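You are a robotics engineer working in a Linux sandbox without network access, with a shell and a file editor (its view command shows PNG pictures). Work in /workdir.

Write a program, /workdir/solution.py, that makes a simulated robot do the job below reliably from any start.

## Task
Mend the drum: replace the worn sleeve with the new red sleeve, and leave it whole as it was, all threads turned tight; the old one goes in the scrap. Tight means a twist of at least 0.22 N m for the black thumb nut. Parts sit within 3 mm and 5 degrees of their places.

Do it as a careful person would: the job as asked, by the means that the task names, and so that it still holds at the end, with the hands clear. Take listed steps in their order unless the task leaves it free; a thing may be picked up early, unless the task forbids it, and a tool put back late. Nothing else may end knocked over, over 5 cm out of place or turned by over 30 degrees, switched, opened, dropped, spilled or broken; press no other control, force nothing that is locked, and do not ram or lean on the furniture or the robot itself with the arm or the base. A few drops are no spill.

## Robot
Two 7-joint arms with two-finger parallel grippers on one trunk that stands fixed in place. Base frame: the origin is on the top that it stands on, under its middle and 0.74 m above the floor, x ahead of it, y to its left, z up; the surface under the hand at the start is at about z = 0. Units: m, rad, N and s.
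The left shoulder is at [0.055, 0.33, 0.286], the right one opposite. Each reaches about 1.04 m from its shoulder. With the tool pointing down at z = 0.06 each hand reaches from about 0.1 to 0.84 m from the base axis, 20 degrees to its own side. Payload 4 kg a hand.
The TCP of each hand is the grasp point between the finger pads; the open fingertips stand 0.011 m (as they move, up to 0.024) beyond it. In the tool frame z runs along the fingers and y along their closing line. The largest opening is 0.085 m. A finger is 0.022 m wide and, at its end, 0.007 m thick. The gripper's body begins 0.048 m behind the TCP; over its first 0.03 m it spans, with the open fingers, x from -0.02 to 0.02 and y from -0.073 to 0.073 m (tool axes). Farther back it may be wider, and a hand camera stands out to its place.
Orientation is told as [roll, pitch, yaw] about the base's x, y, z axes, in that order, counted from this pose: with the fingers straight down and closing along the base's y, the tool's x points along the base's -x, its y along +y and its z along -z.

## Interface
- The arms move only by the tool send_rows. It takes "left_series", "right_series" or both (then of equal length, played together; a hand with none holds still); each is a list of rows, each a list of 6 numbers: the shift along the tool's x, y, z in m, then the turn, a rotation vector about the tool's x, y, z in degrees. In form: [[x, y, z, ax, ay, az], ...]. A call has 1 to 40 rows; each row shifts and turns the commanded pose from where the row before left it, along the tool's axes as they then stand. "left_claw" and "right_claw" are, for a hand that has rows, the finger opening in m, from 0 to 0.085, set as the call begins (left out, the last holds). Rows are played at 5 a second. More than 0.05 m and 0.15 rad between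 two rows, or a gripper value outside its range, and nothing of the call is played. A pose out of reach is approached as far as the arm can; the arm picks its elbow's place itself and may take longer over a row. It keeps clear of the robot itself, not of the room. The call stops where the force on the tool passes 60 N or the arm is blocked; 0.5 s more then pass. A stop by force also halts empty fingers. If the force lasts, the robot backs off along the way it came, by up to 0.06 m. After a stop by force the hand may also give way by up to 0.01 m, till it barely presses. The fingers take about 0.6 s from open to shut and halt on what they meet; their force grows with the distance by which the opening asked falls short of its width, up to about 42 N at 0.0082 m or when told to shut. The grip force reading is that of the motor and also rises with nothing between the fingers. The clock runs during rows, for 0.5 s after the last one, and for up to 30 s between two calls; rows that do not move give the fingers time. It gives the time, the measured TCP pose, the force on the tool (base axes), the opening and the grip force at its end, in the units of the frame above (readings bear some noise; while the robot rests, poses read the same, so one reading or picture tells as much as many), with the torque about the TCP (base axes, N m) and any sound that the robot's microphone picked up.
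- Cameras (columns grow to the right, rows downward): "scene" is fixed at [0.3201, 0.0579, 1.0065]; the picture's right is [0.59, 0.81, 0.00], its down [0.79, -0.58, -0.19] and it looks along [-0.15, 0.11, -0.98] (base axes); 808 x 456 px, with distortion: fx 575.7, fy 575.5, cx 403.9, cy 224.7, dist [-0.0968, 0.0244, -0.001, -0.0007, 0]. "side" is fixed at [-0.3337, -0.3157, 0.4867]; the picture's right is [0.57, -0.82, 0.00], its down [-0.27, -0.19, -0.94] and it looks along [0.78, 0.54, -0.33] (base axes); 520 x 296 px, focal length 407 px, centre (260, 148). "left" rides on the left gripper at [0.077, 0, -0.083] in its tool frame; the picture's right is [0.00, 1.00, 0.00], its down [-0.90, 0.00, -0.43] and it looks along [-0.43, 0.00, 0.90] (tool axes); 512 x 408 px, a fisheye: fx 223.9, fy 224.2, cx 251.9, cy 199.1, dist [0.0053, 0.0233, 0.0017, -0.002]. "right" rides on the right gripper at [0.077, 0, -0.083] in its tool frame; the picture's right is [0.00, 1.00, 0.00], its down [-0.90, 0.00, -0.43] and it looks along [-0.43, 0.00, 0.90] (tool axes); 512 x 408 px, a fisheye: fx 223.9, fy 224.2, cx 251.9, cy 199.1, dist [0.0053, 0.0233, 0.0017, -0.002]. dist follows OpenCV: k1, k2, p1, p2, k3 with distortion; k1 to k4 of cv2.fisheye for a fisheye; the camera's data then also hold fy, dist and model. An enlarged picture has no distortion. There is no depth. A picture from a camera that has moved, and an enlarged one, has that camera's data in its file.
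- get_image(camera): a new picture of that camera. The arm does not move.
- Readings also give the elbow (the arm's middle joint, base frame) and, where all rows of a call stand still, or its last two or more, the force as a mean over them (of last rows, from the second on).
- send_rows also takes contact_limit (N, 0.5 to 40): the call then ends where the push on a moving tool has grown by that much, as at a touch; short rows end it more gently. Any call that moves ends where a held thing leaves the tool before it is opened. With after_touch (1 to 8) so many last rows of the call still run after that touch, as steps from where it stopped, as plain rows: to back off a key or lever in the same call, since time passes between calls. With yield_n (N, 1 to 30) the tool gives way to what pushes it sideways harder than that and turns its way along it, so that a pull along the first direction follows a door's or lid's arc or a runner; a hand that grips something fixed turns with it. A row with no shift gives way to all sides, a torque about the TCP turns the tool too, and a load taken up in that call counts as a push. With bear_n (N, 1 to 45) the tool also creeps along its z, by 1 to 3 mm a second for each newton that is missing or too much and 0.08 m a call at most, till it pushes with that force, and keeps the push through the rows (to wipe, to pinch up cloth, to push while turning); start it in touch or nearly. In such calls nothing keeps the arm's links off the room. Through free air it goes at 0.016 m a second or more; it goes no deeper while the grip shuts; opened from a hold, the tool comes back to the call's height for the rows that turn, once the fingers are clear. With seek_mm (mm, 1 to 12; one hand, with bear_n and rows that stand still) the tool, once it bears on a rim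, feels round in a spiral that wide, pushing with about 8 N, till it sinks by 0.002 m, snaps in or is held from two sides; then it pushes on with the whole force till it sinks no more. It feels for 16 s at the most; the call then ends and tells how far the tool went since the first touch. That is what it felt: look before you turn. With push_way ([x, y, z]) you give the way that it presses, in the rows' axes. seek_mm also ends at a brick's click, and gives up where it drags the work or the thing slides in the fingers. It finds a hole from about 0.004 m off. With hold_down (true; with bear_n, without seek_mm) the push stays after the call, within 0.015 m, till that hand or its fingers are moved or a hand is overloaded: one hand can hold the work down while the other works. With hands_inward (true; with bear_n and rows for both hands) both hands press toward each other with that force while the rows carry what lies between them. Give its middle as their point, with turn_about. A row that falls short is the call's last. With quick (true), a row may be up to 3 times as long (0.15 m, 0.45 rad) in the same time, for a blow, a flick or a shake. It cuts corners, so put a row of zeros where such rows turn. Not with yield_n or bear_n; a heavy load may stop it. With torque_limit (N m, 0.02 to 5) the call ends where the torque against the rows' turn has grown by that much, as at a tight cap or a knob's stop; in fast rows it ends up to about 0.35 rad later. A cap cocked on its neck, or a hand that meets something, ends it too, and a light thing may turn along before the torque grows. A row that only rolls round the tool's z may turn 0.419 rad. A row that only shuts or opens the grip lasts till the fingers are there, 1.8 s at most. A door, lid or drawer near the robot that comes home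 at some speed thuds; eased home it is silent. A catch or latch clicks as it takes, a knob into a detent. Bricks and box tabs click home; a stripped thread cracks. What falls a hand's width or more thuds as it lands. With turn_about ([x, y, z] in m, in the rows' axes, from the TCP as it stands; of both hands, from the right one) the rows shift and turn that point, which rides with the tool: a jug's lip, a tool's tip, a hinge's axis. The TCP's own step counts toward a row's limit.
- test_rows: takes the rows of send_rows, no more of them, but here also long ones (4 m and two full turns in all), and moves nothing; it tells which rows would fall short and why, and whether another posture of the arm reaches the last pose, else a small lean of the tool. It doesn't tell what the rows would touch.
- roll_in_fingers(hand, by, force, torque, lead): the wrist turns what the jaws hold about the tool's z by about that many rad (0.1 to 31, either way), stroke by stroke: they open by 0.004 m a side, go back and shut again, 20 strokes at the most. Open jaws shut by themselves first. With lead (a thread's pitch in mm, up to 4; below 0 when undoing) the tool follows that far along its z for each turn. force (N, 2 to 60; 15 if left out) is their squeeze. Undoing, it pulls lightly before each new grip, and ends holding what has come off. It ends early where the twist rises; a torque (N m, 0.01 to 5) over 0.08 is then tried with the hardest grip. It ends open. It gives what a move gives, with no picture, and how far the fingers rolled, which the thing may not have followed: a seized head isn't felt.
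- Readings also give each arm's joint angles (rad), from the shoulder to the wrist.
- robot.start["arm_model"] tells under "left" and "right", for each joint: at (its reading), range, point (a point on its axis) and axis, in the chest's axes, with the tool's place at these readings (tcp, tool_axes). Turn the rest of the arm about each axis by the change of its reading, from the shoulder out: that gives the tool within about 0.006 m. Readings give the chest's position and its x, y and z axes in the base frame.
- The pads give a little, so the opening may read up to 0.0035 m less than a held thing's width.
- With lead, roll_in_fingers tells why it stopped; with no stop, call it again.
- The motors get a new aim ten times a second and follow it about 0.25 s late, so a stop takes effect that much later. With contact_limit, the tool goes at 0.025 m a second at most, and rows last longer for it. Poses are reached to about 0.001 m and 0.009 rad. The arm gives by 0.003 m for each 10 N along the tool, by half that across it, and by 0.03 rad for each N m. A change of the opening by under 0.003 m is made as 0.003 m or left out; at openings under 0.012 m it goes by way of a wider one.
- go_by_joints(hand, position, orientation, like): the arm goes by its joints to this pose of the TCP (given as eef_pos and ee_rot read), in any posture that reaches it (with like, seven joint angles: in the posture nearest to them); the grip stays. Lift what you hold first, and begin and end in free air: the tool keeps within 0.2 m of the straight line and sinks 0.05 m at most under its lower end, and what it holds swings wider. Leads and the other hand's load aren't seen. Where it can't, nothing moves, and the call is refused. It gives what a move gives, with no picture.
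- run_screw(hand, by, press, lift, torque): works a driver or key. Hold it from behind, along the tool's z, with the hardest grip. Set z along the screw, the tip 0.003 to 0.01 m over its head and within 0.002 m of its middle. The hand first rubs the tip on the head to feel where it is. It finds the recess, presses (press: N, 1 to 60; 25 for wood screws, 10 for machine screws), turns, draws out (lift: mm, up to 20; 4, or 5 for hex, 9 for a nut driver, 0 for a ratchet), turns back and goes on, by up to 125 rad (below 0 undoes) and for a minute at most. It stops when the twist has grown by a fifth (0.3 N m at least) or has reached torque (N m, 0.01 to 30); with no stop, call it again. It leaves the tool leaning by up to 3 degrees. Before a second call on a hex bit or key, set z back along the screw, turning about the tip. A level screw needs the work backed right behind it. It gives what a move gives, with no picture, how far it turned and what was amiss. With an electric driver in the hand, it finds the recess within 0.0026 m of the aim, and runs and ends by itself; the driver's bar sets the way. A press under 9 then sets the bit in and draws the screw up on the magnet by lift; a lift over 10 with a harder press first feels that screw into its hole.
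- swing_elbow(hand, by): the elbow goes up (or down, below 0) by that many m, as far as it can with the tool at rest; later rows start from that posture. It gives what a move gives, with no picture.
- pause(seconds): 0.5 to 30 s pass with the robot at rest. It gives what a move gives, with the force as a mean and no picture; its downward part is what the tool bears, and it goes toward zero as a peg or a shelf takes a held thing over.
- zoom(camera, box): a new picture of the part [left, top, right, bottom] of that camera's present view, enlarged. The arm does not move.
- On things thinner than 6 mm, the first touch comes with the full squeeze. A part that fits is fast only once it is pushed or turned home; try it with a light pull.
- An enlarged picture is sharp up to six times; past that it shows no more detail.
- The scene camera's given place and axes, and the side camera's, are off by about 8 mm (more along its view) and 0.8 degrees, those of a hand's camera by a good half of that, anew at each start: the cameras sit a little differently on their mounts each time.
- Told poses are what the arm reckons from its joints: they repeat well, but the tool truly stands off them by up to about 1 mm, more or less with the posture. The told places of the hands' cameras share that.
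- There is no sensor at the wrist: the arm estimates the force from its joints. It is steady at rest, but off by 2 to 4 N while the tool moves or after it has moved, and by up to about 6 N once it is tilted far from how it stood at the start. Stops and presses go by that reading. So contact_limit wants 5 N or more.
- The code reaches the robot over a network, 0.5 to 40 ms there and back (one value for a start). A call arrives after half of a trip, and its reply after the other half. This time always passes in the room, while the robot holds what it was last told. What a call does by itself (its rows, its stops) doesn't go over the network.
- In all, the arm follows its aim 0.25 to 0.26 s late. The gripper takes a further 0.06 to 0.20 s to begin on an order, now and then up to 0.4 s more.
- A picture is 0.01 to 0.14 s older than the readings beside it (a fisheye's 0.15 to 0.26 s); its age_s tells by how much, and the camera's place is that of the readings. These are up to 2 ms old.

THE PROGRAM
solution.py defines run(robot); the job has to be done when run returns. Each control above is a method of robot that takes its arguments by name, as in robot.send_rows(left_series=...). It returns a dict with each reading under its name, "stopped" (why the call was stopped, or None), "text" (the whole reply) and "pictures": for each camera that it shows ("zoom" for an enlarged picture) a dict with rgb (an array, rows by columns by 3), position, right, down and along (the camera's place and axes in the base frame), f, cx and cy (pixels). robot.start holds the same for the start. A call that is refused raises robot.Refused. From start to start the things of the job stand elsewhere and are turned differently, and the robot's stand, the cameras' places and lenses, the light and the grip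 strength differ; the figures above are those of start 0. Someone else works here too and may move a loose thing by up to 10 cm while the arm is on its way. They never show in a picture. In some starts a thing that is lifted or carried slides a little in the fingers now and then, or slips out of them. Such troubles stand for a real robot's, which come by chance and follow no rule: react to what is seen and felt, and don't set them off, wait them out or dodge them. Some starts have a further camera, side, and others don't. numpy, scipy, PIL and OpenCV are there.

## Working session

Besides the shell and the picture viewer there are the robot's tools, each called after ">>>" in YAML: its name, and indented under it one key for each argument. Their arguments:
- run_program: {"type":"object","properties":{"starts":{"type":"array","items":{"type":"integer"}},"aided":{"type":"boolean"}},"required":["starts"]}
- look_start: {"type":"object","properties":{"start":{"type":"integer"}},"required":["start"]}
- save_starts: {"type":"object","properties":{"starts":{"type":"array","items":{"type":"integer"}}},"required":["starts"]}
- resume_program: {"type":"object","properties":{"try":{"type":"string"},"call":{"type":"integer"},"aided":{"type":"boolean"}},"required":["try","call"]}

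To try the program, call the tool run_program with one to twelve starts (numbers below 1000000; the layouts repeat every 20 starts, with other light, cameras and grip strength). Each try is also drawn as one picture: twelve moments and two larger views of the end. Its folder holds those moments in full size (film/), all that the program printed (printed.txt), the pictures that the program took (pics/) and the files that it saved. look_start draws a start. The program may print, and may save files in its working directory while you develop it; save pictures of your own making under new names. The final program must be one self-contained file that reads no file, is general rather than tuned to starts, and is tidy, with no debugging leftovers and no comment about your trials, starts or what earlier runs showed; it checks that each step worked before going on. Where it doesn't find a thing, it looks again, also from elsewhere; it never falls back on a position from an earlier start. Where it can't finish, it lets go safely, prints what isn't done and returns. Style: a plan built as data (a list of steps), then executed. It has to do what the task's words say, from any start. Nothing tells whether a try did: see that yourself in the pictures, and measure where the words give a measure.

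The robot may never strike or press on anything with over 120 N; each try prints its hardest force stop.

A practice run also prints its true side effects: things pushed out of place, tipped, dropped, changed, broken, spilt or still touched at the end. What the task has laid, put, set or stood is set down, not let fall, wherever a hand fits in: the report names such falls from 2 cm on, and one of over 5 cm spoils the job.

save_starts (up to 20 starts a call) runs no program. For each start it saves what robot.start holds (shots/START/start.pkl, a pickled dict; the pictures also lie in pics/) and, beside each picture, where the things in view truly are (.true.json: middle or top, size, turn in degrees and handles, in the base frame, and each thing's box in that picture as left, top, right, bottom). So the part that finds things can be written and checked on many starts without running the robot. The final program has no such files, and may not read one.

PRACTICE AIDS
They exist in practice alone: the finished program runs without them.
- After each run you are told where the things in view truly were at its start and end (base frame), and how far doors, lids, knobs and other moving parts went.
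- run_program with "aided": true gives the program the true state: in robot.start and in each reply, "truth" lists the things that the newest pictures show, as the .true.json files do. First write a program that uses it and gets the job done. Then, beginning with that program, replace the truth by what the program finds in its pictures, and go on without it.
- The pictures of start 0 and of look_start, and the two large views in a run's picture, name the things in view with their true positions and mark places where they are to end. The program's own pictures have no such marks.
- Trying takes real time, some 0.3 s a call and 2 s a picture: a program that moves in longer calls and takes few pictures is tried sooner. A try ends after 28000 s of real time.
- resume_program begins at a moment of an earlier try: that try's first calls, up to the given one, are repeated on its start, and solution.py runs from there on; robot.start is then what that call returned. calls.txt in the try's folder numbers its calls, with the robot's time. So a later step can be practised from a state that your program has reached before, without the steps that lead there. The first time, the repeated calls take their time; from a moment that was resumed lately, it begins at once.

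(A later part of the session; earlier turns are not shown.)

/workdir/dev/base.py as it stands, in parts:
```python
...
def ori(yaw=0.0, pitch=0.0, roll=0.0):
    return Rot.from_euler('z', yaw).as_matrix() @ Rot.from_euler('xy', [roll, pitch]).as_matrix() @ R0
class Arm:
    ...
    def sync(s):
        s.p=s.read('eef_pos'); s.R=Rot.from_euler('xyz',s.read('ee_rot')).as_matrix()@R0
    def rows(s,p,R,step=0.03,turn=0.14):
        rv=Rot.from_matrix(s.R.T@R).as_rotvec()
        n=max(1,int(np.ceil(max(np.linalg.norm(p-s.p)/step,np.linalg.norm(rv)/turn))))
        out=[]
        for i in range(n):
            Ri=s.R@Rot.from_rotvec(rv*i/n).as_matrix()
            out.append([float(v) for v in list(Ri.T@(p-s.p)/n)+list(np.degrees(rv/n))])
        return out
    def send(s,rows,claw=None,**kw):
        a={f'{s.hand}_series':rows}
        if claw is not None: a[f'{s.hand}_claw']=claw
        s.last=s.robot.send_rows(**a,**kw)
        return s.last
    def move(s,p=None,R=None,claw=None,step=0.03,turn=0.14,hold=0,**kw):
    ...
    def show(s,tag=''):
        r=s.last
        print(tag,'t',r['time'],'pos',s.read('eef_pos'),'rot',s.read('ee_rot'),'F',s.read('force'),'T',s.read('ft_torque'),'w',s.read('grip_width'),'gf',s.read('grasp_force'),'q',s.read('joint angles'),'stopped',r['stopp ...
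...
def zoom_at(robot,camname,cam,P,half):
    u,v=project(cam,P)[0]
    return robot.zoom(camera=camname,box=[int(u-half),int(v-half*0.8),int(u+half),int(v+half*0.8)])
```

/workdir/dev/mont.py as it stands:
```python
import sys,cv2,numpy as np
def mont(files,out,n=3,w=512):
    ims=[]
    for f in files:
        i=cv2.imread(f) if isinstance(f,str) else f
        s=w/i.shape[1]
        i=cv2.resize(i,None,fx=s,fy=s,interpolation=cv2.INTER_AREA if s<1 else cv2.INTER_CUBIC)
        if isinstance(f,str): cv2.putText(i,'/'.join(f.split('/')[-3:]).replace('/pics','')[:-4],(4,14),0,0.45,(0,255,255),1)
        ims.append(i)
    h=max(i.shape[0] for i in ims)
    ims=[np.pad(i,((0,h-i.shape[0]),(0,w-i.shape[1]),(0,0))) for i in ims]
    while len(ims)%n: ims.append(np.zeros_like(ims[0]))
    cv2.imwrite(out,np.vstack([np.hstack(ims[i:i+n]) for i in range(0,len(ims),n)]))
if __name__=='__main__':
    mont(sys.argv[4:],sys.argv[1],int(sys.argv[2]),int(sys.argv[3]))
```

>>> run_program:
  starts: [1]
  aided: true

```text
start 1: the program ran to its end; ended at 238 s after 17 calls; force stops 0; side effects: drum nut is still touched; picture: runs/003_start1/film.png
truly, at the start (base frame, m): red sleeve middle [0.306, -0.016, 0.038], turned -146.0 degrees; clamp washer middle [0.325, 0.11, 0.107], turned -90.0 degrees; black thumb nut middle [0.325, 0.11, 0.125], turned -90.0 degrees; worn sleeve middle [0.325, 0.11, 0.062], turned -90.0 degrees; scrap top [0.379, 0.298, 0.004], turned -91.0 degrees; scrap tray middle [0.379, 0.298, 0.015], turned -91.0 degrees; wide green sleeve middle [0.365, -0.11, 0.038], turned 90.0 degrees; leaflet middle [0.566, 0.143, 0.133], turned -87.0 degrees
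truly, at the end (base frame, m): red sleeve middle [0.306, -0.016, 0.038], turned -146.0 degrees; clamp washer middle [0.325, 0.11, 0.107], turned -90.0 degrees; black thumb nut middle [0.325, 0.11, 0.139], turned -7.0 degrees; worn sleeve middle [0.325, 0.11, 0.062], turned -90.0 degrees; scrap top [0.379, 0.298, 0.004], turned -91.0 degrees; scrap tray middle [0.379, 0.298, 0.015], turned -91.0 degrees; leaflet middle [0.566, 0.143, 0.133], turned -87.0 degrees; wide green sleeve middle [0.365, -0.11, 0.038], turned 90.0 degrees; domed knob middle [0.295, -0.27, 0.016], turned 90.0 degrees; red cone ring middle [0.365, -0.27, 0.012], turned -90.0 degrees
s: [-1.653, -0.354, -1.297, 1.731, -0.342, 1.513, -2.747]
left_elbow: [0.063, 0.178, 0.6781]
right_eef_pos: [0.3251, 0.1104, 0.1488]
right_ee_rot: [-0.003, -0.014, -1.702]
right_force: [-0.1, -0.8, 1.1]
right_mean force: [-0.15, -0.79, 1.13]
right_ft_torque: [0.09, -0.11, -0.01]
right_grip_width: 0.0504
right_grasp_force: 0.1
right_joint angles: [0.857, 0.663, -0.288, 1.477, 0.206, 1.047, 0.248]
right_elbow: [0.2331, -0.1388, 0.6181]
chest position: [0.0, -0.0001, 0.2858]
chest axes: [[1.0, 0.0, 0.0], [0.0, 1.0, 0.0], [0.0, 0.0, 1.0]]
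fingers rolled: -12.008
strokes: 6
dict_keys(['stopped', 'text', 'time', 'left_eef_pos', 'left_ee_rot', 'left_force', 'left_mean force', 'left_ft_torque', 'left_grip_width', 'left_grasp_force', 'left_joint angles', 'left_elbow', 'right_eef_pos', 'right_ee_rot', 'right_force', 'right_mean force', 'right_ft_torque', 'right_grip_width', 'right_grasp_force', 'right_joint angles', 'right_elbow', 'chest position', 'chest axes', 'fingers rolled', 'strokes', 'truth', 'pictures'])
{'name': 'black thumb nut', 'centre': [0.325, 0.11, 0.133], 'size': [0.034, 0.034, 0.023], 'yaw': 173.0, 'tilt': 0, 'foot_top_z': [0.121, 0.144]}
time: 237.6
left_eef_pos: [0.3551, 0.2926, 0.3488]
left_ee_rot: [0.0, -0.002, 0.0]
left_force: [-0.1, 0.0, -0.1]
left_ft_torque: [0.03, 0.01, 0.0]
left_grip_width: 0.0851
left_grasp_force: 0.0
left_joint angles: [-1.653, -0.354, -1.297, 1.731, -0.342, 1.513, -2.747]
left_elbow: [0.063, 0.178, 0.6781]
right_eef_pos: [0.3253, 0.11, 0.1547]
right_ee_rot: [0.003, 0.01, 1.438]
right_force: [-1.4, 0.1, 0.2]
right_ft_torque: [-0.06, -0.24, -0.19]
right_grip_width: 0.034
right_grasp_force: 40.1
right_joint angles: [0.485, 0.89, -1.063, 1.457, 0.787, 1.272, 2.95]
right_elbow: [0.35, -0.1871, 0.5548]
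chest position: [0.0, -0.0001, 0.2858]
chest axes: [[1.0, 0.0, 0.0], [0.0, 1.0, 0.0], [0.0, 0.0, 1.0]]
fingers rolled: -3.142
strokes: 2
stopped: it has come off its thread and is still held
dict_keys(['stopped', 'text', 'time', 'left_eef_pos', 'left_ee_rot', 'left_force', 'left_ft_torque', 'left_grip_width', 'left_grasp_force', 'left_joint angles', 'left_elbow', 'right_eef_pos', 'right_ee_rot', 'right_force', 'right_ft_torque', 'right_grip_width', 'right_grasp_force', 'right_joint angles', 'right_elbow', 'chest position', 'chest axes', 'fingers rolled', 'strokes', 'truth', 'pictures'])
{'name': 'black thumb nut', 'centre': [0.325, 0.11, 0.139], 'size': [0.034, 0.034, 0.023], 'yaw': -7.0, 'tilt': 1, 'foot_top_z': [0.127, 0.15]}
```

```bash
cd /workdir; R=$(ls -d runs/* | tail -1); grep -v '^left_\|^chest\|elbow' $R/printed.txt; python3 dev/mont.py /tmp/a.png 4 400 $(ls $R/pics/*zoom.png)
```

```text
above t 2.4 pos [0.3243 0.1112 0.2206] rot [0. 0. 0.] F [ 0.  -0.8  0.8] T [ 0.07  0.   -0.1 ] w 0.0851 gf 0.1 q [ 0.995  0.557 -0.058  1.386  0.033  1.203  2.087] stopped None
at nut t 3.9 pos [0.3246 0.111  0.1409] rot [0. 0. 0.] F [-1.  -1.4  1.2] T [ 0.17 -0.11  0.01] w 0.0553 gf 0.1 q [ 0.984  0.644 -0.072  1.51   0.052  0.991  2.072] stopped None
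shut t 5.7 pos [0.3244 0.1098 0.1413] rot [-0.002  0.     0.   ] F [-0.4 -3.7  1.8] T [ 0.2   0.   -0.07] w 0.034 gf 39.3 q [ 0.984  0.642 -0.072  1.51   0.052  0.991  2.072] stopped None
time: 77.2
right_eef_pos: [0.3245, 0.1105, 0.1434]
right_ee_rot: [-0.005, 0.0, -0.567]
right_force: [-0.2, 0.6, 1.4]
right_mean force: [-0.07, 0.57, 1.42]
right_ft_torque: [-0.1, 0.01, -0.02]
right_grip_width: 0.0504
right_grasp_force: 0.0
right_joint angles: [0.759, 0.693, -0.457, 1.491, 0.332, 1.042, 1.279]
fingers rolled: -12.008
strokes: 5
{'name': 'black thumb nut', 'centre': [0.325, 0.11, 0.128], 'size': [0.034, 0.034, 0.023], 'yaw': -123.0, 'tilt': 0, 'foot_top_z': [0.116, 0.139]}
time: 152.1
right_eef_pos: [0.3252, 0.1102, 0.146]
right_ee_rot: [-0.012, -0.005, -1.145]
right_force: [0.1, -0.1, 0.4]
right_mean force: [0.11, -0.05, 0.47]
right_ft_torque: [0.12, -0.02, -0.07]
right_grip_width: 0.0504
right_grasp_force: 0.1
right_joint angles: [0.782, 0.686, -0.41, 1.478, 0.291, 1.052, 0.738]
fingers rolled: -12.008
strokes: 6
{'name': 'black thumb nut', 'centre': [0.325, 0.11, 0.13], 'size': [0.034, 0.034, 0.023], 'yaw': -156.0, 'tilt': 0, 'foot_top_z': [0.119, 0.142]}
time: 227.9
right_eef_pos: [0.3251, 0.1104, 0.1488]
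right_ee_rot: [-0.003, -0.014, -1.702]
right_force: [-0.1, -0.8, 1.1]
right_mean force: [-0.15, -0.79, 1.13]
right_ft_torque: [0.09, -0.11, -0.01]
right_grip_width: 0.0504
right_grasp_force: 0.1
right_joint angles: [0.857, 0.663, -0.288, 1.477, 0.206, 1.047, 0.248]
fingers rolled: -12.008
strokes: 6
{'name': 'black thumb nut', 'centre': [0.325, 0.11, 0.133], 'size': [0.034, 0.034, 0.023], 'yaw': 173.0, 'tilt': 0, 'foot_top_z': [0.121, 0.144]}
time: 237.6
right_eef_pos: [0.3253, 0.11, 0.1547]
right_ee_rot: [0.003, 0.01, 1.438]
right_force: [-1.4, 0.1, 0.2]
right_ft_torque: [-0.06, -0.24, -0.19]
right_grip_width: 0.034
right_grasp_force: 40.1
right_joint angles: [0.485, 0.89, -1.063, 1.457, 0.787, 1.272, 2.95]
fingers rolled: -3.142
strokes: 2
stopped: it has come off its thread and is still held
{'name': 'black thumb nut', 'centre': [0.325, 0.11, 0.139], 'size': [0.034, 0.034, 0.023], 'yaw': -7.0, 'tilt': 1, 'foot_top_z': [0.127, 0.15]}
```

View /tmp/a.png

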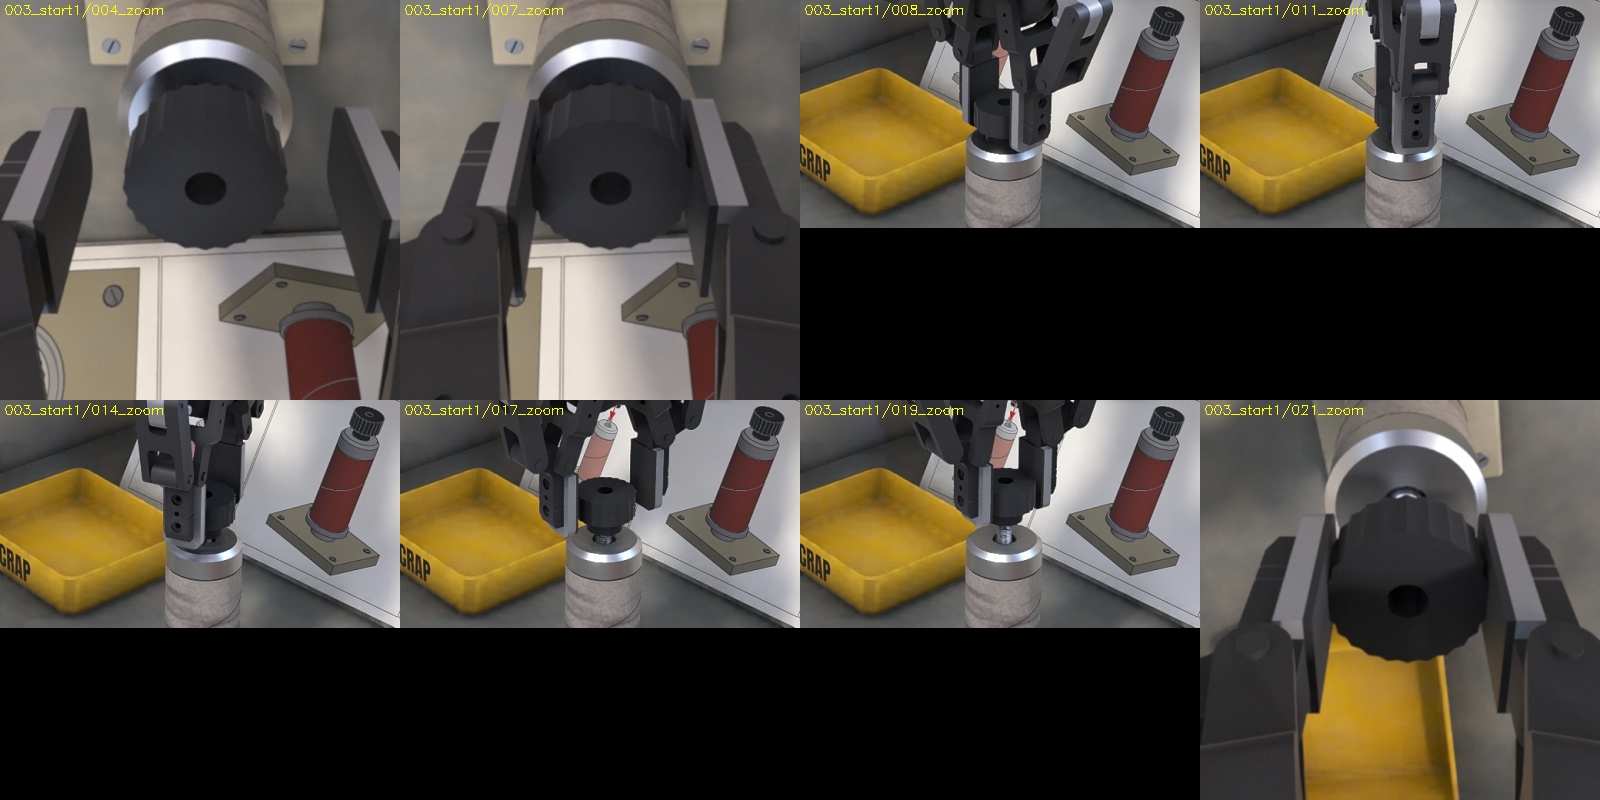

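```bash
cd /workdir; cat runs/003_start1/calls.txt | tail -5; cat > dev/e3.py <<'EOF'
def truth(r): return {t['name']:t for t in r['truth']}
def run(robot):
    A=Arm(robot,'right')
    d=np.array([0.325,0.11,0])
    up=lambda z,b=d: np.array([b[0],b[1],z])
    cs=pickle.load(open('/workdir/shots/1/start.pkl','rb'))['pictures']['side'] if False else dict(position=np.zeros(3))
    cs=robot.get_image(camera='side')['pictures']['side']
    def look(P,h=70):
        r=robot.get_image(camera='right'); cam=r['pictures']['right']
        for k,v in truth(r).items():
            if 'leaf' not in k and 'green' not in k: print('   ',k,v.get('centre'),v.get('tilt'),v.get('foot_top_z'),v.get('size'))
        zoom_at(robot,'right',cam,P,h)
    A.move(up(0.19),step=0.01); A.move(R=ori(0)); A.show('lifted')
    zoom_at(robot,'side',cs,up(0.13),30)
    n=np.array([0.2,0.13,0]); w=np.array([0.2,0.03,0])
    A.move(up(0.19,n)); A.move(up(0.04,n)); 
    A.move(up(0.02,n),contact_limit=6,step=0.002); A.show('nut down')
    A.send([[0]*6]*3,claw=0.06); A.move(up(0.18,n)); look(up(0.02,n),40)
    A.move(up(0.18),claw=0.065); look(up(0.114),50)
    A.move(up(0.1235),hold=1); A.show('at washer')
    A.send([[0]*6]*4,claw=0.036); A.show('washer shut'); look(up(0.11))
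    zoom_at(robot,'side',cs,up(0.11),30)
    A.move(up(0.18),step=0.008); A.show('washer up'); look(up(0.16))
    zoom_at(robot,'side',cs,up(0.12),30)
    A.move(up(0.18,w)); A.move(up(0.035,w)); 
    A.move(up(0.015,w),contact_limit=6,step=0.002); A.show('washer down')
    A.send([[0]*6]*3,claw=0.065); A.move(up(0.18,w)); look(up(0.01,w),40)
    A.move(up(0.18),claw=0.065); look(up(0.1),50)
    A.move(up(0.098),hold=1); A.show('at sleeve')
    A.send([[0]*6]*4,claw=0.041); A.show('sleeve shut'); look(up(0.09))
    for z in (0.105,0.115,0.14,0.17,0.21):
        A.move(up(z),step=0.005,hold=2); A.show('pull')
        zoom_at(robot,'side',cs,up(0.1),45)
    look(up(0.18))
EOF
cat dev/base.py dev/e3.py > solution.py
```

```text
13 228.0 s zoom
14 237.6 s roll_in_fingers
15 237.6 s zoom
16 237.7 s get_image
17 237.7 s zoom
```

>>> resume_program:
  try: "003_start1"
  call: 17
  aided: true

```text
start 1: the program ran to its end; ended at 280 s after 49 calls; force stops 0; side effects: drum worn is still touched; picture: runs/004_start1/film.png
truly, at the start (base frame, m): red sleeve middle [0.306, -0.016, 0.038], turned -146.0 degrees; clamp washer middle [0.325, 0.11, 0.107], turned -90.0 degrees; black thumb nut middle [0.325, 0.11, 0.125], turned -90.0 degrees; worn sleeve middle [0.325, 0.11, 0.062], turned -90.0 degrees; scrap top [0.379, 0.298, 0.004], turned -91.0 degrees; scrap tray middle [0.379, 0.298, 0.015], turned -91.0 degrees; wide green sleeve middle [0.365, -0.11, 0.038], turned 90.0 degrees; leaflet middle [0.566, 0.143, 0.133], turned -87.0 degrees
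truly, at the end (base frame, m): rubber core middle [0.325, 0.109, 0.062], turned -90.0 degrees; red sleeve middle [0.306, -0.016, 0.038], turned -146.0 degrees; clamp washer middle [0.2, 0.029, 0.007], turned -90.0 degrees; black thumb nut middle [0.2, 0.131, 0.012], turned -89.0 degrees; worn sleeve middle [0.325, 0.109, 0.173], turned -90.0 degrees; scrap top [0.379, 0.298, 0.004], turned -91.0 degrees; leaflet middle [0.566, 0.143, 0.133], turned -87.0 degrees; scrap tray middle [0.379, 0.298, 0.015], turned -91.0 degrees; wide green sleeve middle [0.365, -0.11, 0.038], turned 90.0 degrees; domed knob middle [0.295, -0.27, 0.016], turned 90.0 degrees; red cone ring middle [0.365, -0.27, 0.012], turned -90.0 degrees
 w 0.0652 gf 0.1 q [ 0.623  0.826 -0.707  1.543  0.6    1.002  1.639] stopped None
sleeve shut t 270.5 pos [0.3246 0.1095 0.0983] rot [ 0.     0.001 -0.002] F [-0.5 -0.9  2.1] T [ 0.03 -0.11  0.1 ] w 0.0428 gf 5.0 q [ 0.623  0.826 -0.707  1.543  0.6    1.002  1.639] stopped None
    rubber core [0.325, 0.11, 0.062] 0 [0.024, 0.1] [0.038, 0.038, 0.076]
    red sleeve [0.306, -0.016, 0.038] 0 [0.0, 0.075] [0.043, 0.043, 0.075]
    clamp washer [0.2, 0.029, 0.007] 0 [0.0, 0.014] [0.043, 0.043, 0.014]
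    black thumb nut [0.2, 0.131, 0.012] 0 [0.0, 0.023] [0.034, 0.034, 0.023]
    worn sleeve [0.325, 0.11, 0.062] 0 [0.024, 0.099] [0.043, 0.043, 0.075]
    scrap None None None [0.12, 0.1]
    scrap tray [0.379, 0.298, 0.015] 0 [0.0, 0.03] [0.13, 0.11, 0.03]
    domed knob [0.295, -0.27, 0.016] 0 [0.0, 0.032] [0.032, 0.032, 0.032]
    red cone ring [0.365, -0.27, 0.012] 0 [0.0, 0.024] [0.039, 0.039, 0.024]
pull t 271.9 pos [0.3254 0.1094 0.1048] rot [ 0.     0.001 -0.002] F [-0.6 -1.1  0.1] T [ 0.12 -0.21 -0.14] w 0.0425 gf 4.9 q [ 0.618  0.817 -0.714  1.534  0.593  1.018  1.646] stopped None
pull t 273.4 pos [0.3254 0.1095 0.1145] rot [ 0.     0.001 -0.002] F [-0.9  0.  -0.7] T [ 0.01 -0.16 -0.17] w 0.0425 gf 4.2 q [ 0.614  0.805 -0.723  1.525  0.583  1.037  1.653] stopped None
pull t 275.6 pos [0.3246 0.1096 0.14  ] rot [ 0.     0.001 -0.002] F [ 0.4 -0.3  0.5] T [ 0.03  0.04 -0.17] w 0.0425 gf 4.9 q [ 0.606  0.771 -0.744  1.496  0.557  1.094  1.674] stopped None
pull t 277.8 pos [0.3248 0.1095 0.1703] rot [ 0.     0.001 -0.002] F [-0.9 -0.8  0. ] T [ 0.12 -0.28 -0.05] w 0.0425 gf 4.8 q [ 0.597  0.735 -0.764  1.456  0.527  1.164  1.698] stopped None
pull t 280.4 pos [0.3248 0.1093 0.2099] rot [ 0.     0.001 -0.002] F [-0.6 -0.5  1.1] T [ 0.02 -0.22 -0.13] w 0.0425 gf 5.1 q [ 0.592  0.693 -0.789  1.391  0.494  1.26   1.728] stopped None
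    rubber core [0.325, 0.109, 0.062] 0 [0.024, 0.1] [0.038, 0.038, 0.076]
    red sleeve [0.306, -0.016, 0.038] 0 [0.0, 0.075] [0.043, 0.043, 0.075]
    clamp washer [0.2, 0.029, 0.007] 0 [0.0, 0.014] [0.043, 0.043, 0.014]
    black thumb nut [0.2, 0.131, 0.012] 0 [0.0, 0.023] [0.034, 0.034, 0.023]
    worn sleeve [0.325, 0.109, 0.173] 0 [0.135, 0.211] [0.043, 0.043, 0.075]
    scrap None None None [0.12, 0.1]
    scrap tray [0.379, 0.298, 0.015] 0 [0.0, 0.03] [0.13, 0.11, 0.03]
    domed knob [0.295, -0.27, 0.016] 0 [0.0, 0.032] [0.032, 0.032, 0.032]
    red cone ring [0.365, -0.27, 0.012] 0 [0.0, 0.024] [0.039, 0.039, 0.024]
```

```bash
cd /workdir; R=$(ls -d runs/* | tail -1); grep -v '^left_\|^chest\|elbow\|scrap\|knob\|cone' $R/printed.txt; python3 dev/mont.py /tmp/a.png 4 420 $(ls $R/pics/*zoom.png | tail -16)
```

```text
lifted t 241.8 pos [0.3251 0.1098 0.1897] rot [ 0.    -0.001 -0.004] F [-1.5 -0.9  1.8] T [ 0.14 -0.29  0.04] w 0.034 gf 39.6 q [ 0.609  0.703 -0.747  1.426  0.494  1.203  1.723] stopped None
nut down t 247.2 pos [0.1999 0.1308 0.0276] rot [-0.001  0.002 -0.002] F [-1.8 -0.4  2.3] T [ 0.01 -0.17  0.12] w 0.034 gf 39.2 q [ 0.904  0.873 -0.599  1.71   0.661  0.775  1.312] stopped stopped in row 9 (right hand): the force on the tool changed by as much as was asked; the commanded pose now lies on the row's line, as far along as the tool got
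    red sleeve [0.306, -0.016, 0.038] 0 [0.0, 0.075] [0.043, 0.043, 0.075]
    clamp washer [0.325, 0.11, 0.107] 0 [0.1, 0.114] [0.043, 0.043, 0.014]
    black thumb nut [0.2, 0.131, 0.012] 0 [0.0, 0.023] [0.034, 0.034, 0.023]
    worn sleeve [0.325, 0.11, 0.062] 0 [0.024, 0.099] [0.043, 0.043, 0.075]
    red sleeve [0.306, -0.016, 0.038] 0 [0.0, 0.075] [0.043, 0.043, 0.075]
    clamp washer [0.325, 0.11, 0.107] 0 [0.1, 0.114] [0.043, 0.043, 0.014]
    black thumb nut [0.2, 0.131, 0.012] 0 [0.0, 0.023] [0.034, 0.034, 0.023]
    worn sleeve [0.325, 0.11, 0.062] 0 [0.024, 0.099] [0.043, 0.043, 0.075]
at washer t 253.2 pos [0.3252 0.1091 0.1237] rot [-0.002  0.002 -0.002] F [-1.3 -1.7  1.6] T [ 0.17 -0.34  0.02] w 0.0655 gf 0.1 q [ 0.62   0.785 -0.712  1.515  0.559  1.054  1.672] stopped None
washer shut t 254.7 pos [0.3252 0.1092 0.1234] rot [ 0.     0.002 -0.002] F [-1.5 -1.4  1. ] T [ 0.22 -0.33 -0.07] w 0.0428 gf 23.5 q [ 0.62   0.785 -0.712  1.517  0.559  1.051  1.672] stopped None
    red sleeve [0.306, -0.016, 0.038] 0 [0.0, 0.075] [0.043, 0.043, 0.075]
    clamp washer [0.325, 0.109, 0.107] 0 [0.1, 0.114] [0.043, 0.043, 0.014]
    black thumb nut [0.2, 0.131, 0.012] 0 [0.0, 0.023] [0.034, 0.034, 0.023]
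    worn sleeve [0.325, 0.11, 0.062] 0 [0.024, 0.099] [0.043, 0.043, 0.075]
washer up t 257.0 pos [0.3249 0.109  0.1808] rot [ 0.     0.002 -0.002] F [-1.4 -0.2  0.4] T [ 0.07 -0.25 -0.08] w 0.0428 gf 23.2 q [ 0.602  0.716 -0.754  1.442  0.504  1.183  1.716] stopped None
    rubber core [0.325, 0.11, 0.062] 0 [0.024, 0.1] [0.038, 0.038, 0.076]
    red sleeve [0.306, -0.016, 0.038] 0 [0.0, 0.075] [0.043, 0.043, 0.075]
    clamp washer [0.325, 0.109, 0.165] 0 [0.157, 0.172] [0.043, 0.043, 0.014]
    black thumb nut [0.2, 0.131, 0.012] 0 [0.0, 0.023] [0.034, 0.034, 0.023]
    worn sleeve [0.325, 0.11, 0.062] 0 [0.024, 0.099] [0.043, 0.043, 0.075]
washer down t 262.4 pos [0.2008 0.0293 0.0231] rot [ 0.     0.002 -0.002] F [-0.4 -0.7  2.1] T [ 0.08 -0.17  0.14] w 0.0428 gf 24.1 q [ 0.806  0.745 -0.557  2.046  0.74   0.557  1.246] stopped stopped in row 9 (right hand): the force on the tool changed by as much as was asked; the commanded pose now lies on the row's line, as far along as the tool got
    rubber core [0.325, 0.11, 0.062] 0 [0.024, 0.1] [0.038, 0.038, 0.076]
    red sleeve [0.306, -0.016, 0.038] 0 [0.0, 0.075] [0.043, 0.043, 0.075]
    clamp washer [0.2, 0.029, 0.007] 0 [0.0, 0.014] [0.043, 0.043, 0.014]
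    black thumb nut [0.2, 0.131, 0.012] 0 [0.0, 0.023] [0.034, 0.034, 0.023]
    worn sleeve [0.325, 0.11, 0.062] 0 [0.024, 0.099] [0.043, 0.043, 0.075]
    brown foot ring [0.295, -0.34, 0.011] 0 [0.0, 0.022] [0.029, 0.029, 0.022]
    label barrel [0.365, -0.34, 0.015] 0 [0.0, 0.03] [0.042, 0.042, 0.03]
    rubber core [0.325, 0.11, 0.062] 0 [0.024, 0.1] [0.038, 0.038, 0.076]
    red sleeve [0.306, -0.016, 0.038] 0 [0.0, 0.075] [0.043, 0.043, 0.075]
    clamp washer [0.2, 0.029, 0.007] 0 [0.0, 0.014] [0.043, 0.043, 0.014]
    black thumb nut [0.2, 0.131, 0.012] 0 [0.0, 0.023] [0.034, 0.034, 0.023]
    worn sleeve [0.325, 0.11, 0.062] 0 [0.024, 0.099] [0.043, 0.043, 0.075]
at sleeve t 268.7 pos [0.3245 0.1095 0.0981] rot [ 0.     0.001 -0.002] F [-0.4 -0.9  1.7] T [ 0.02 -0.1   0.1 ] w 0.0652 gf 0.1 q [ 0.623  0.826 -0.707  1.543  0.6    1.002  1.639] stopped None
sleeve shut t 270.5 pos [0.3246 0.1095 0.0983] rot [ 0.     0.001 -0.002] F [-0.5 -0.9  2.1] T [ 0.03 -0.11  0.1 ] w 0.0428 gf 5.0 q [ 0.623  0.826 -0.707  1.543  0.6    1.002  1.639] stopped None
    rubber core [0.325, 0.11, 0.062] 0 [0.024, 0.1] [0.038, 0.038, 0.076]
    red sleeve [0.306, -0.016, 0.038] 0 [0.0, 0.075] [0.043, 0.043, 0.075]
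    clamp washer [0.2, 0.029, 0.007] 0 [0.0, 0.014] [0.043, 0.043, 0.014]
    black thumb nut [0.2, 0.131, 0.012] 0 [0.0, 0.023] [0.034, 0.034, 0.023]
    worn sleeve [0.325, 0.11, 0.062] 0 [0.024, 0.099] [0.043, 0.043, 0.075]
pull t 271.9 pos [0.3254 0.1094 0.1048] rot [ 0.     0.001 -0.002] F [-0.6 -1.1  0.1] T [ 0.12 -0.21 -0.14] w 0.0425 gf 4.9 q [ 0.618  0.817 -0.714  1.534  0.593  1.018  1.646] stopped None
pull t 273.4 pos [0.3254 0.1095 0.1145] rot [ 0.     0.001 -0.002] F [-0.9  0.  -0.7] T [ 0.01 -0.16 -0.17] w 0.0425 gf 4.2 q [ 0.614  0.805 -0.723  1.525  0.583  1.037  1.653] stopped None
pull t 275.6 pos [0.3246 0.1096 0.14  ] rot [ 0.     0.001 -0.002] F [ 0.4 -0.3  0.5] T [ 0.03  0.04 -0.17] w 0.0425 gf 4.9 q [ 0.606  0.771 -0.744  1.496  0.557  1.094  1.674] stopped None
pull t 277.8 pos [0.3248 0.1095 0.1703] rot [ 0.     0.001 -0.002] F [-0.9 -0.8  0. ] T [ 0.12 -0.28 -0.05] w 0.0425 gf 4.8 q [ 0.597  0.735 -0.764  1.456  0.527  1.164  1.698] stopped None
pull t 280.4 pos [0.3248 0.1093 0.2099] rot [ 0.     0.001 -0.002] F [-0.6 -0.5  1.1] T [ 0.02 -0.22 -0.13] w 0.0425 gf 5.1 q [ 0.592  0.693 -0.789  1.391  0.494  1.26   1.728] stopped None
    rubber core [0.325, 0.109, 0.062] 0 [0.024, 0.1] [0.038, 0.038, 0.076]
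    red sleeve [0.306, -0.016, 0.038] 0 [0.0, 0.075] [0.043, 0.043, 0.075]
    clamp washer [0.2, 0.029, 0.007] 0 [0.0, 0.014] [0.043, 0.043, 0.014]
    black thumb nut [0.2, 0.131, 0.012] 0 [0.0, 0.023] [0.034, 0.034, 0.023]
    worn sleeve [0.325, 0.109, 0.173] 0 [0.135, 0.211] [0.043, 0.043, 0.075]
```

View /tmp/a.png

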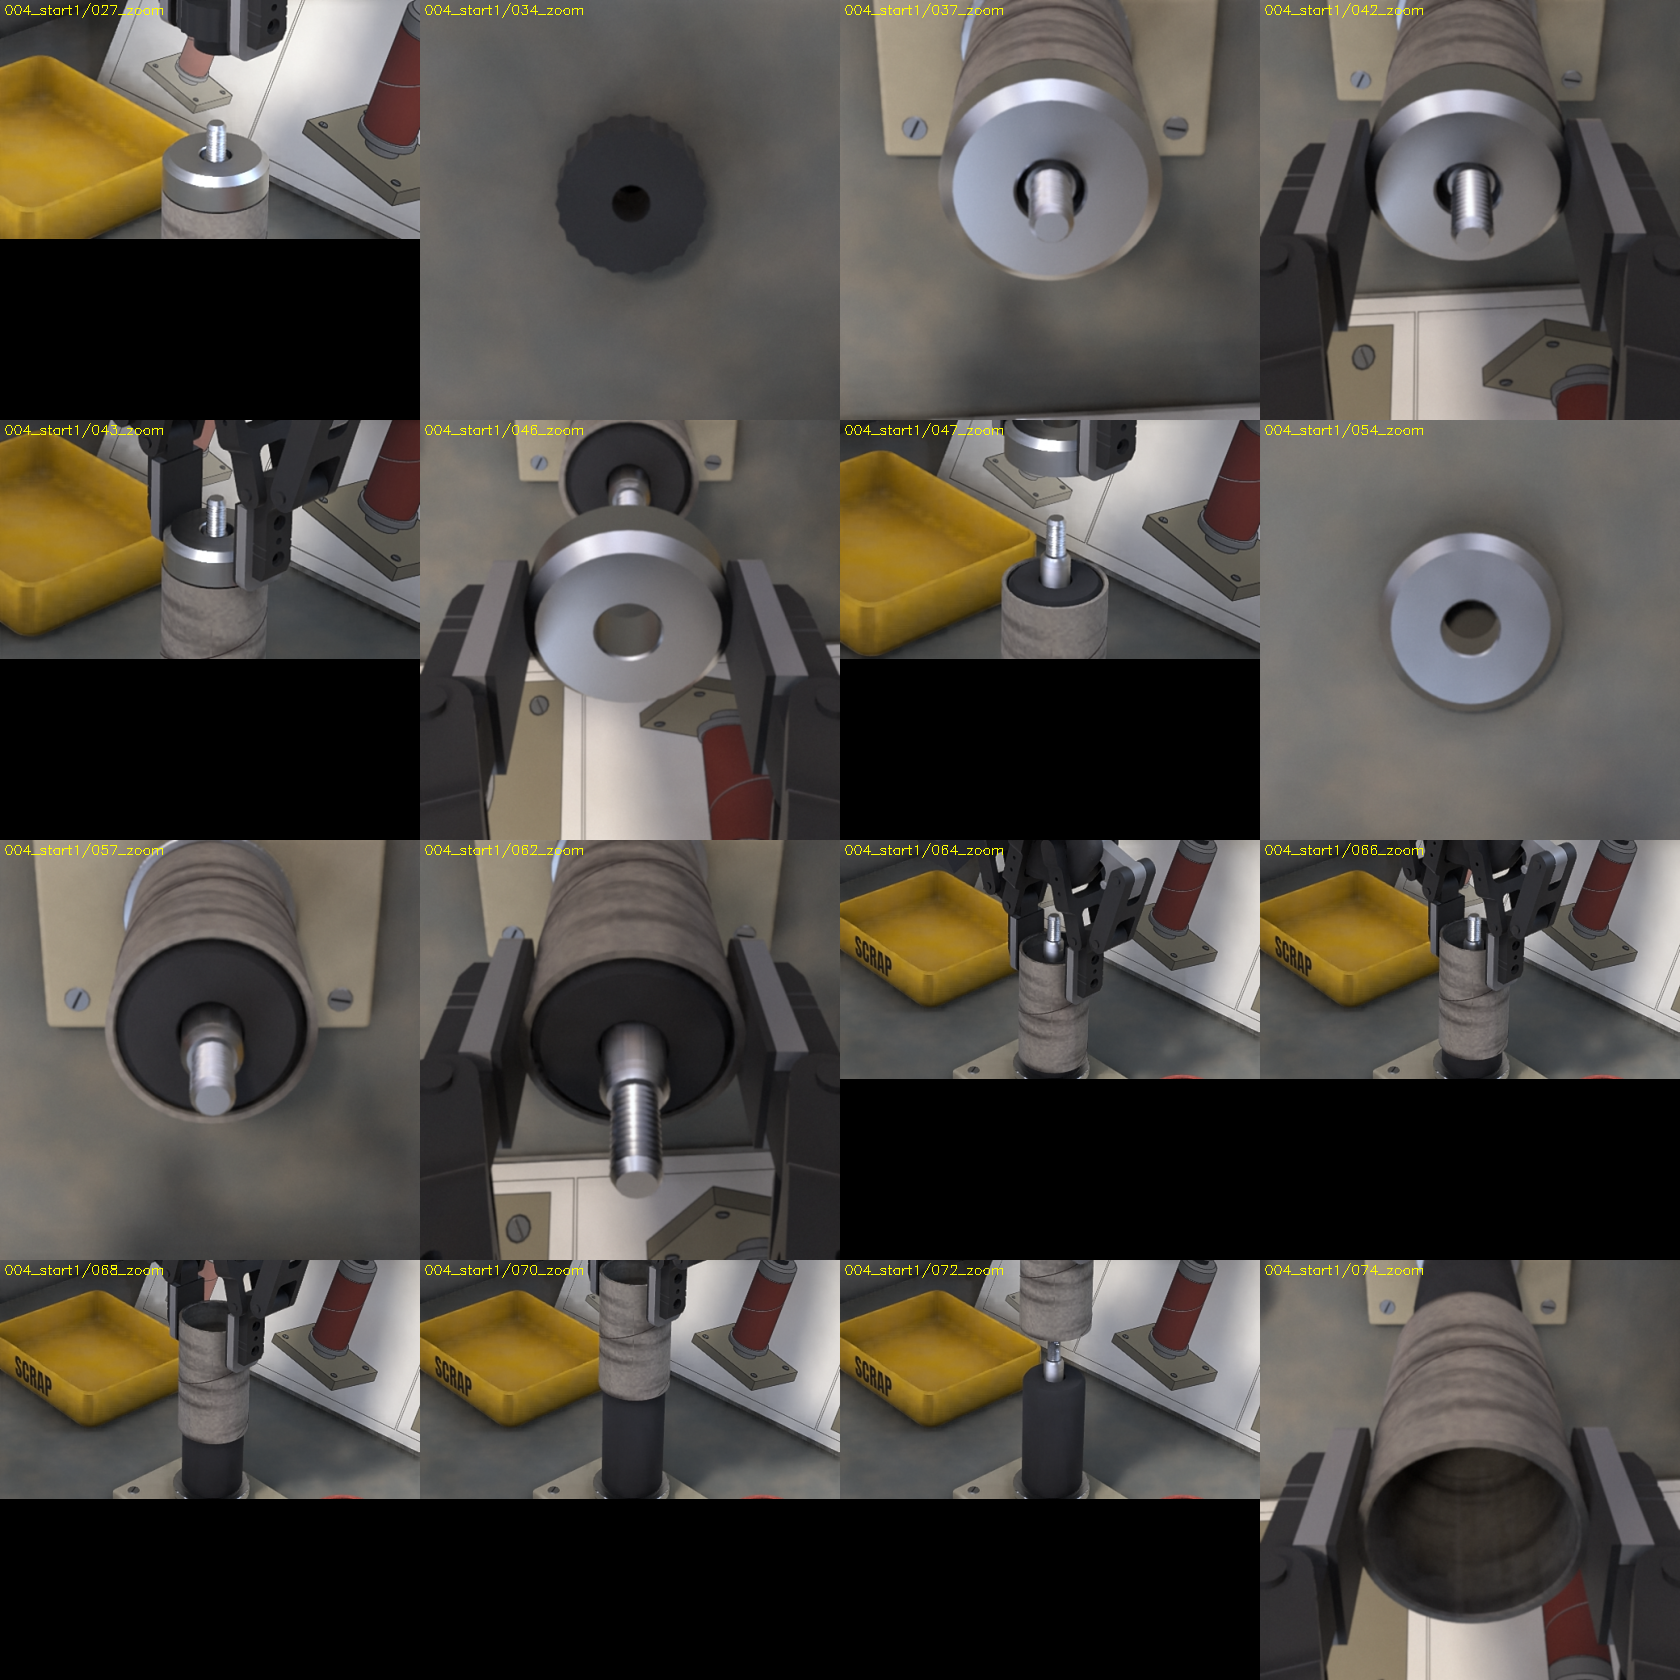

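```bash
cd /workdir; cat > dev/e4.py <<'EOF'
def truth(r): return {t['name']:t for t in r['truth']}
def run(robot):
    A=Arm(robot,'right'); L=Arm(robot,'left')
    d=np.array([0.325,0.11,0])
    up=lambda z,b=d: np.array([b[0],b[1],z])
    cs=robot.get_image(camera='side')['pictures']['side']
    def tr(r,*names):
        for k,v in truth(r).items():
            if any(n in k for n in names): print('   ',k,v.get('centre'),v.get('tilt'),v.get('yaw'),v.get('foot_top_z'))
    def look(P,*names,h=70):
        r=robot.get_image(camera='right'); cam=r['pictures']['right']
        tr(r,*names)
        zoom_at(robot,'right',cam,P,h)
    def txt(r): print([l for l in r['text'].split('\n') if not l.startswith(('left','chest','right_joint','right_elbow'))])
    n=np.array([0.2,0.131,0]); w=np.array([0.2,0.029,0]); t=np.array([0.379,0.298,0]); s=np.array([0.306,-0.016,0])
    L.move([0.33,0.33,0.62]); L.show('left')
    r=robot.test_rows(right_series=A.rows(up(0.21,t),A.R)); print(r['text'])
    t2=t+[-0.015,-0.025,0]
    A.move(up(0.21,t2)); A.show('over tray'); A.move(up(0.095,t2)); A.show()
    A.move(up(0.07,t2),contact_limit=6,step=0.002); A.show('down')
    A.send([[0]*6]*3,claw=0.06); A.move(up(0.2,t2)); look(up(0.05,t2),'worn')
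    A.move(up(0.2,s),claw=0.07);  A.move(up(0.074,s),hold=1); A.send([[0]*6]*4,claw=0.039); A.show('red'); look(up(0.07,s),'red s')
    A.move(up(0.215,s)); A.move(up(0.215)); look(up(0.19),'red s','core')
    A.move(up(0.182),hold=1); A.show('pre')
    r=A.move(up(0.09),contact_limit=6,step=0.003); A.show('slid'); tr(zoom_at(robot,'side',cs,up(0.08),45),'red s','core')
    A.send([[0]*6]*3,claw=0.06); A.move(up(0.19)); look(up(0.1),'red s','core')
    A.move(up(0.19,w)); A.move(up(0.0245,w),hold=1); A.send([[0]*6]*4,claw=0.036); A.show('washer')
    A.move(up(0.17,w)); A.move(up(0.17)); look(up(0.15),'washer'); A.move(up(0.16),hold=1)
    r=A.move(up(0.115),contact_limit=6,step=0.003); A.show('washer on'); tr(zoom_at(robot,'side',cs,up(0.11),30),'washer')
    A.send([[0]*6]*3,claw=0.06); A.move(up(0.19)); look(up(0.11),'washer')
    A.move(up(0.19,n)); A.move(up(0.028,n),hold=1); A.send([[0]*6]*4,claw=0.0); A.show('nut')
    A.move(up(0.18,n)); A.move(up(0.18)); look(up(0.16),'nut'); A.move(up(0.162),hold=1)
    r=A.move(up(0.135),contact_limit=6,step=0.002); A.show('nut on'); tr(zoom_at(robot,'side',cs,up(0.12),30),'nut')
    for i in range(5):
        r=A.last=robot.roll_in_fingers(hand='right',by=14.0,force=20,lead=1.25,torque=0.3)
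        txt(r); tr(zoom_at(robot,'side',cs,up(0.12),30),'nut')
        if r['stopped']: break
    A.sync(); A.send([[0]*6]*3,claw=0.06); A.move(A.p+[0,0,0.08]); look(up(0.12),'nut','washer','red s')
EOF
cat dev/base.py dev/e4.py > solution.py
```

```text
(no output)
```

>>> resume_program:
  try: "004_start1"
  call: 66
  aided: true

```text
start 1: the program ran to its end; ended at 523 s after 60 calls; force stops 0; side effects: none; picture: runs/005_start1/film.png
truly, at the start (base frame, m): red sleeve middle [0.306, -0.016, 0.038], turned -146.0 degrees; clamp washer middle [0.325, 0.11, 0.107], turned -90.0 degrees; black thumb nut middle [0.325, 0.11, 0.125], turned -90.0 degrees; worn sleeve middle [0.325, 0.11, 0.062], turned -90.0 degrees; scrap top [0.379, 0.298, 0.004], turned -91.0 degrees; scrap tray middle [0.379, 0.298, 0.015], turned -91.0 degrees; wide green sleeve middle [0.365, -0.11, 0.038], turned 90.0 degrees; leaflet middle [0.566, 0.143, 0.133], turned -87.0 degrees
truly, at the end (base frame, m): rubber core middle [0.325, 0.11, 0.062], turned -90.0 degrees; red sleeve middle [0.384, 0.207, 0.021], turned -91.0 degrees; clamp washer middle [0.326, 0.11, 0.107], turned -90.0 degrees; black thumb nut middle [0.325, 0.11, 0.125], turned -113.0 degrees; worn sleeve middle [0.325, 0.11, 0.062], turned -102.0 degrees; scrap top [0.379, 0.298, 0.004], turned -91.0 degrees; leaflet middle [0.566, 0.143, 0.133], turned -87.0 degrees; scrap tray middle [0.379, 0.298, 0.015], turned -91.0 degrees; wide green sleeve middle [0.365, -0.11, 0.038], turned 90.0 degrees; domed knob middle [0.295, -0.27, 0.016], turned 90.0 degrees; red cone ring middle [0.365, -0.27, 0.012], turned -90.0 degrees
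t 319.6 pos [0.3249 0.1103 0.1247] rot [-0.004  0.005  0.   ] F [-1.8 -1.3  1.5] T [ 0.06 -0.24  0.14] w 0.0428 gf 24.1 q [ 0.606  0.799 -0.75   1.508  0.586  1.073  1.651] stopped stopped in row 14 (right hand): the force on the tool changed by as much as was asked; the commanded pose now lies on the row's line, as far along as the tool got
    clamp washer [0.326, 0.11, 0.107] 0 -90.0 [0.1, 0.114]
    clamp washer [0.326, 0.11, 0.107] 0 -90.0 [0.1, 0.114]
nut t 327.4 pos [0.199  0.1308 0.0278] rot [-0.004  0.005  0.   ] F [-0.8 -0.8  2.1] T [-0.01 -0.18 -0.07] w 0.034 gf 39.4 q [ 0.885  0.885 -0.635  1.705  0.695  0.794  1.288] stopped None
    black thumb nut [0.326, 0.11, 0.163] 0 -89.0 [0.152, 0.175]
nut on t 333.9 pos [0.324  0.11   0.1498] rot [-0.004  0.004  0.   ] F [-1.3 -0.8  2.2] T [-0.01 -0.18  0.16] w 0.034 gf 40.0 q [ 0.599  0.766 -0.766  1.478  0.559  1.127  1.672] stopped stopped in row 8 (right hand): the force on the tool changed by as much as was asked; the commanded pose now lies on the row's line, as far along as the tool got
    black thumb nut [0.325, 0.11, 0.133] 0 -89.0 [0.121, 0.145]
['time: 385.6', 'right_eef_pos: [0.3251, 0.1097, 0.1477]', 'right_ee_rot: [0.002, -0.012, 1.703]', 'right_force: [-1.1, -0.3, 1.7]', 'right_mean force: [-1.1, -0.1, 1.5]', 'right_ft_torque: [0.03, -0.15, -0.03]', 'right_grip_width: 0.0504', 'right_grasp_force: 0.0', 'fingers rolled: 13.998', 'strokes: 5']
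    black thumb nut [0.325, 0.11, 0.13] 0 -172.0 [0.119, 0.142]
['time: 446.8', 'right_eef_pos: [0.3258, 0.1104, 0.1446]', 'right_ee_rot: [-0.003, -0.007, 0.646]', 'right_force: [-1.0, -1.0, 1.7]', 'right_mean force: [-0.99, -1.05, 1.68]', 'right_ft_torque: [0.16, -0.25, -0.03]', 'right_grip_width: 0.0504', 'right_grasp_force: 0.0', 'fingers rolled: 13.614', 'strokes: 5']
    black thumb nut [0.325, 0.11, 0.127] 0 127.0 [0.116, 0.139]
['time: 520.5', 'right_eef_pos: [0.3252, 0.1099, 0.1425]', 'right_ee_rot: [-0.002, 0.005, -2.751]', 'right_force: [-1.1, -0.4, 1.6]', 'right_mean force: [-1.12, -0.45, 1.64]', 'right_ft_torque: [0.01, -0.19, -0.14]', 'right_grip_width: 0.0497', 'right_grasp_force: 0.0', 'fingers rolled: 10.105', 'strokes: 7', 'stopped: the twist at the wrist rose to the torque asked for']
    black thumb nut [0.325, 0.11, 0.125] 0 -113.0 [0.114, 0.137]
    red sleeve [0.384, 0.207, 0.021] 90 -91.0 [-0.009, 0.051]
    clamp washer [0.326, 0.11, 0.107] 0 -90.0 [0.1, 0.114]
    black thumb nut [0.325, 0.11, 0.125] 0 -113.0 [0.114, 0.137]
```

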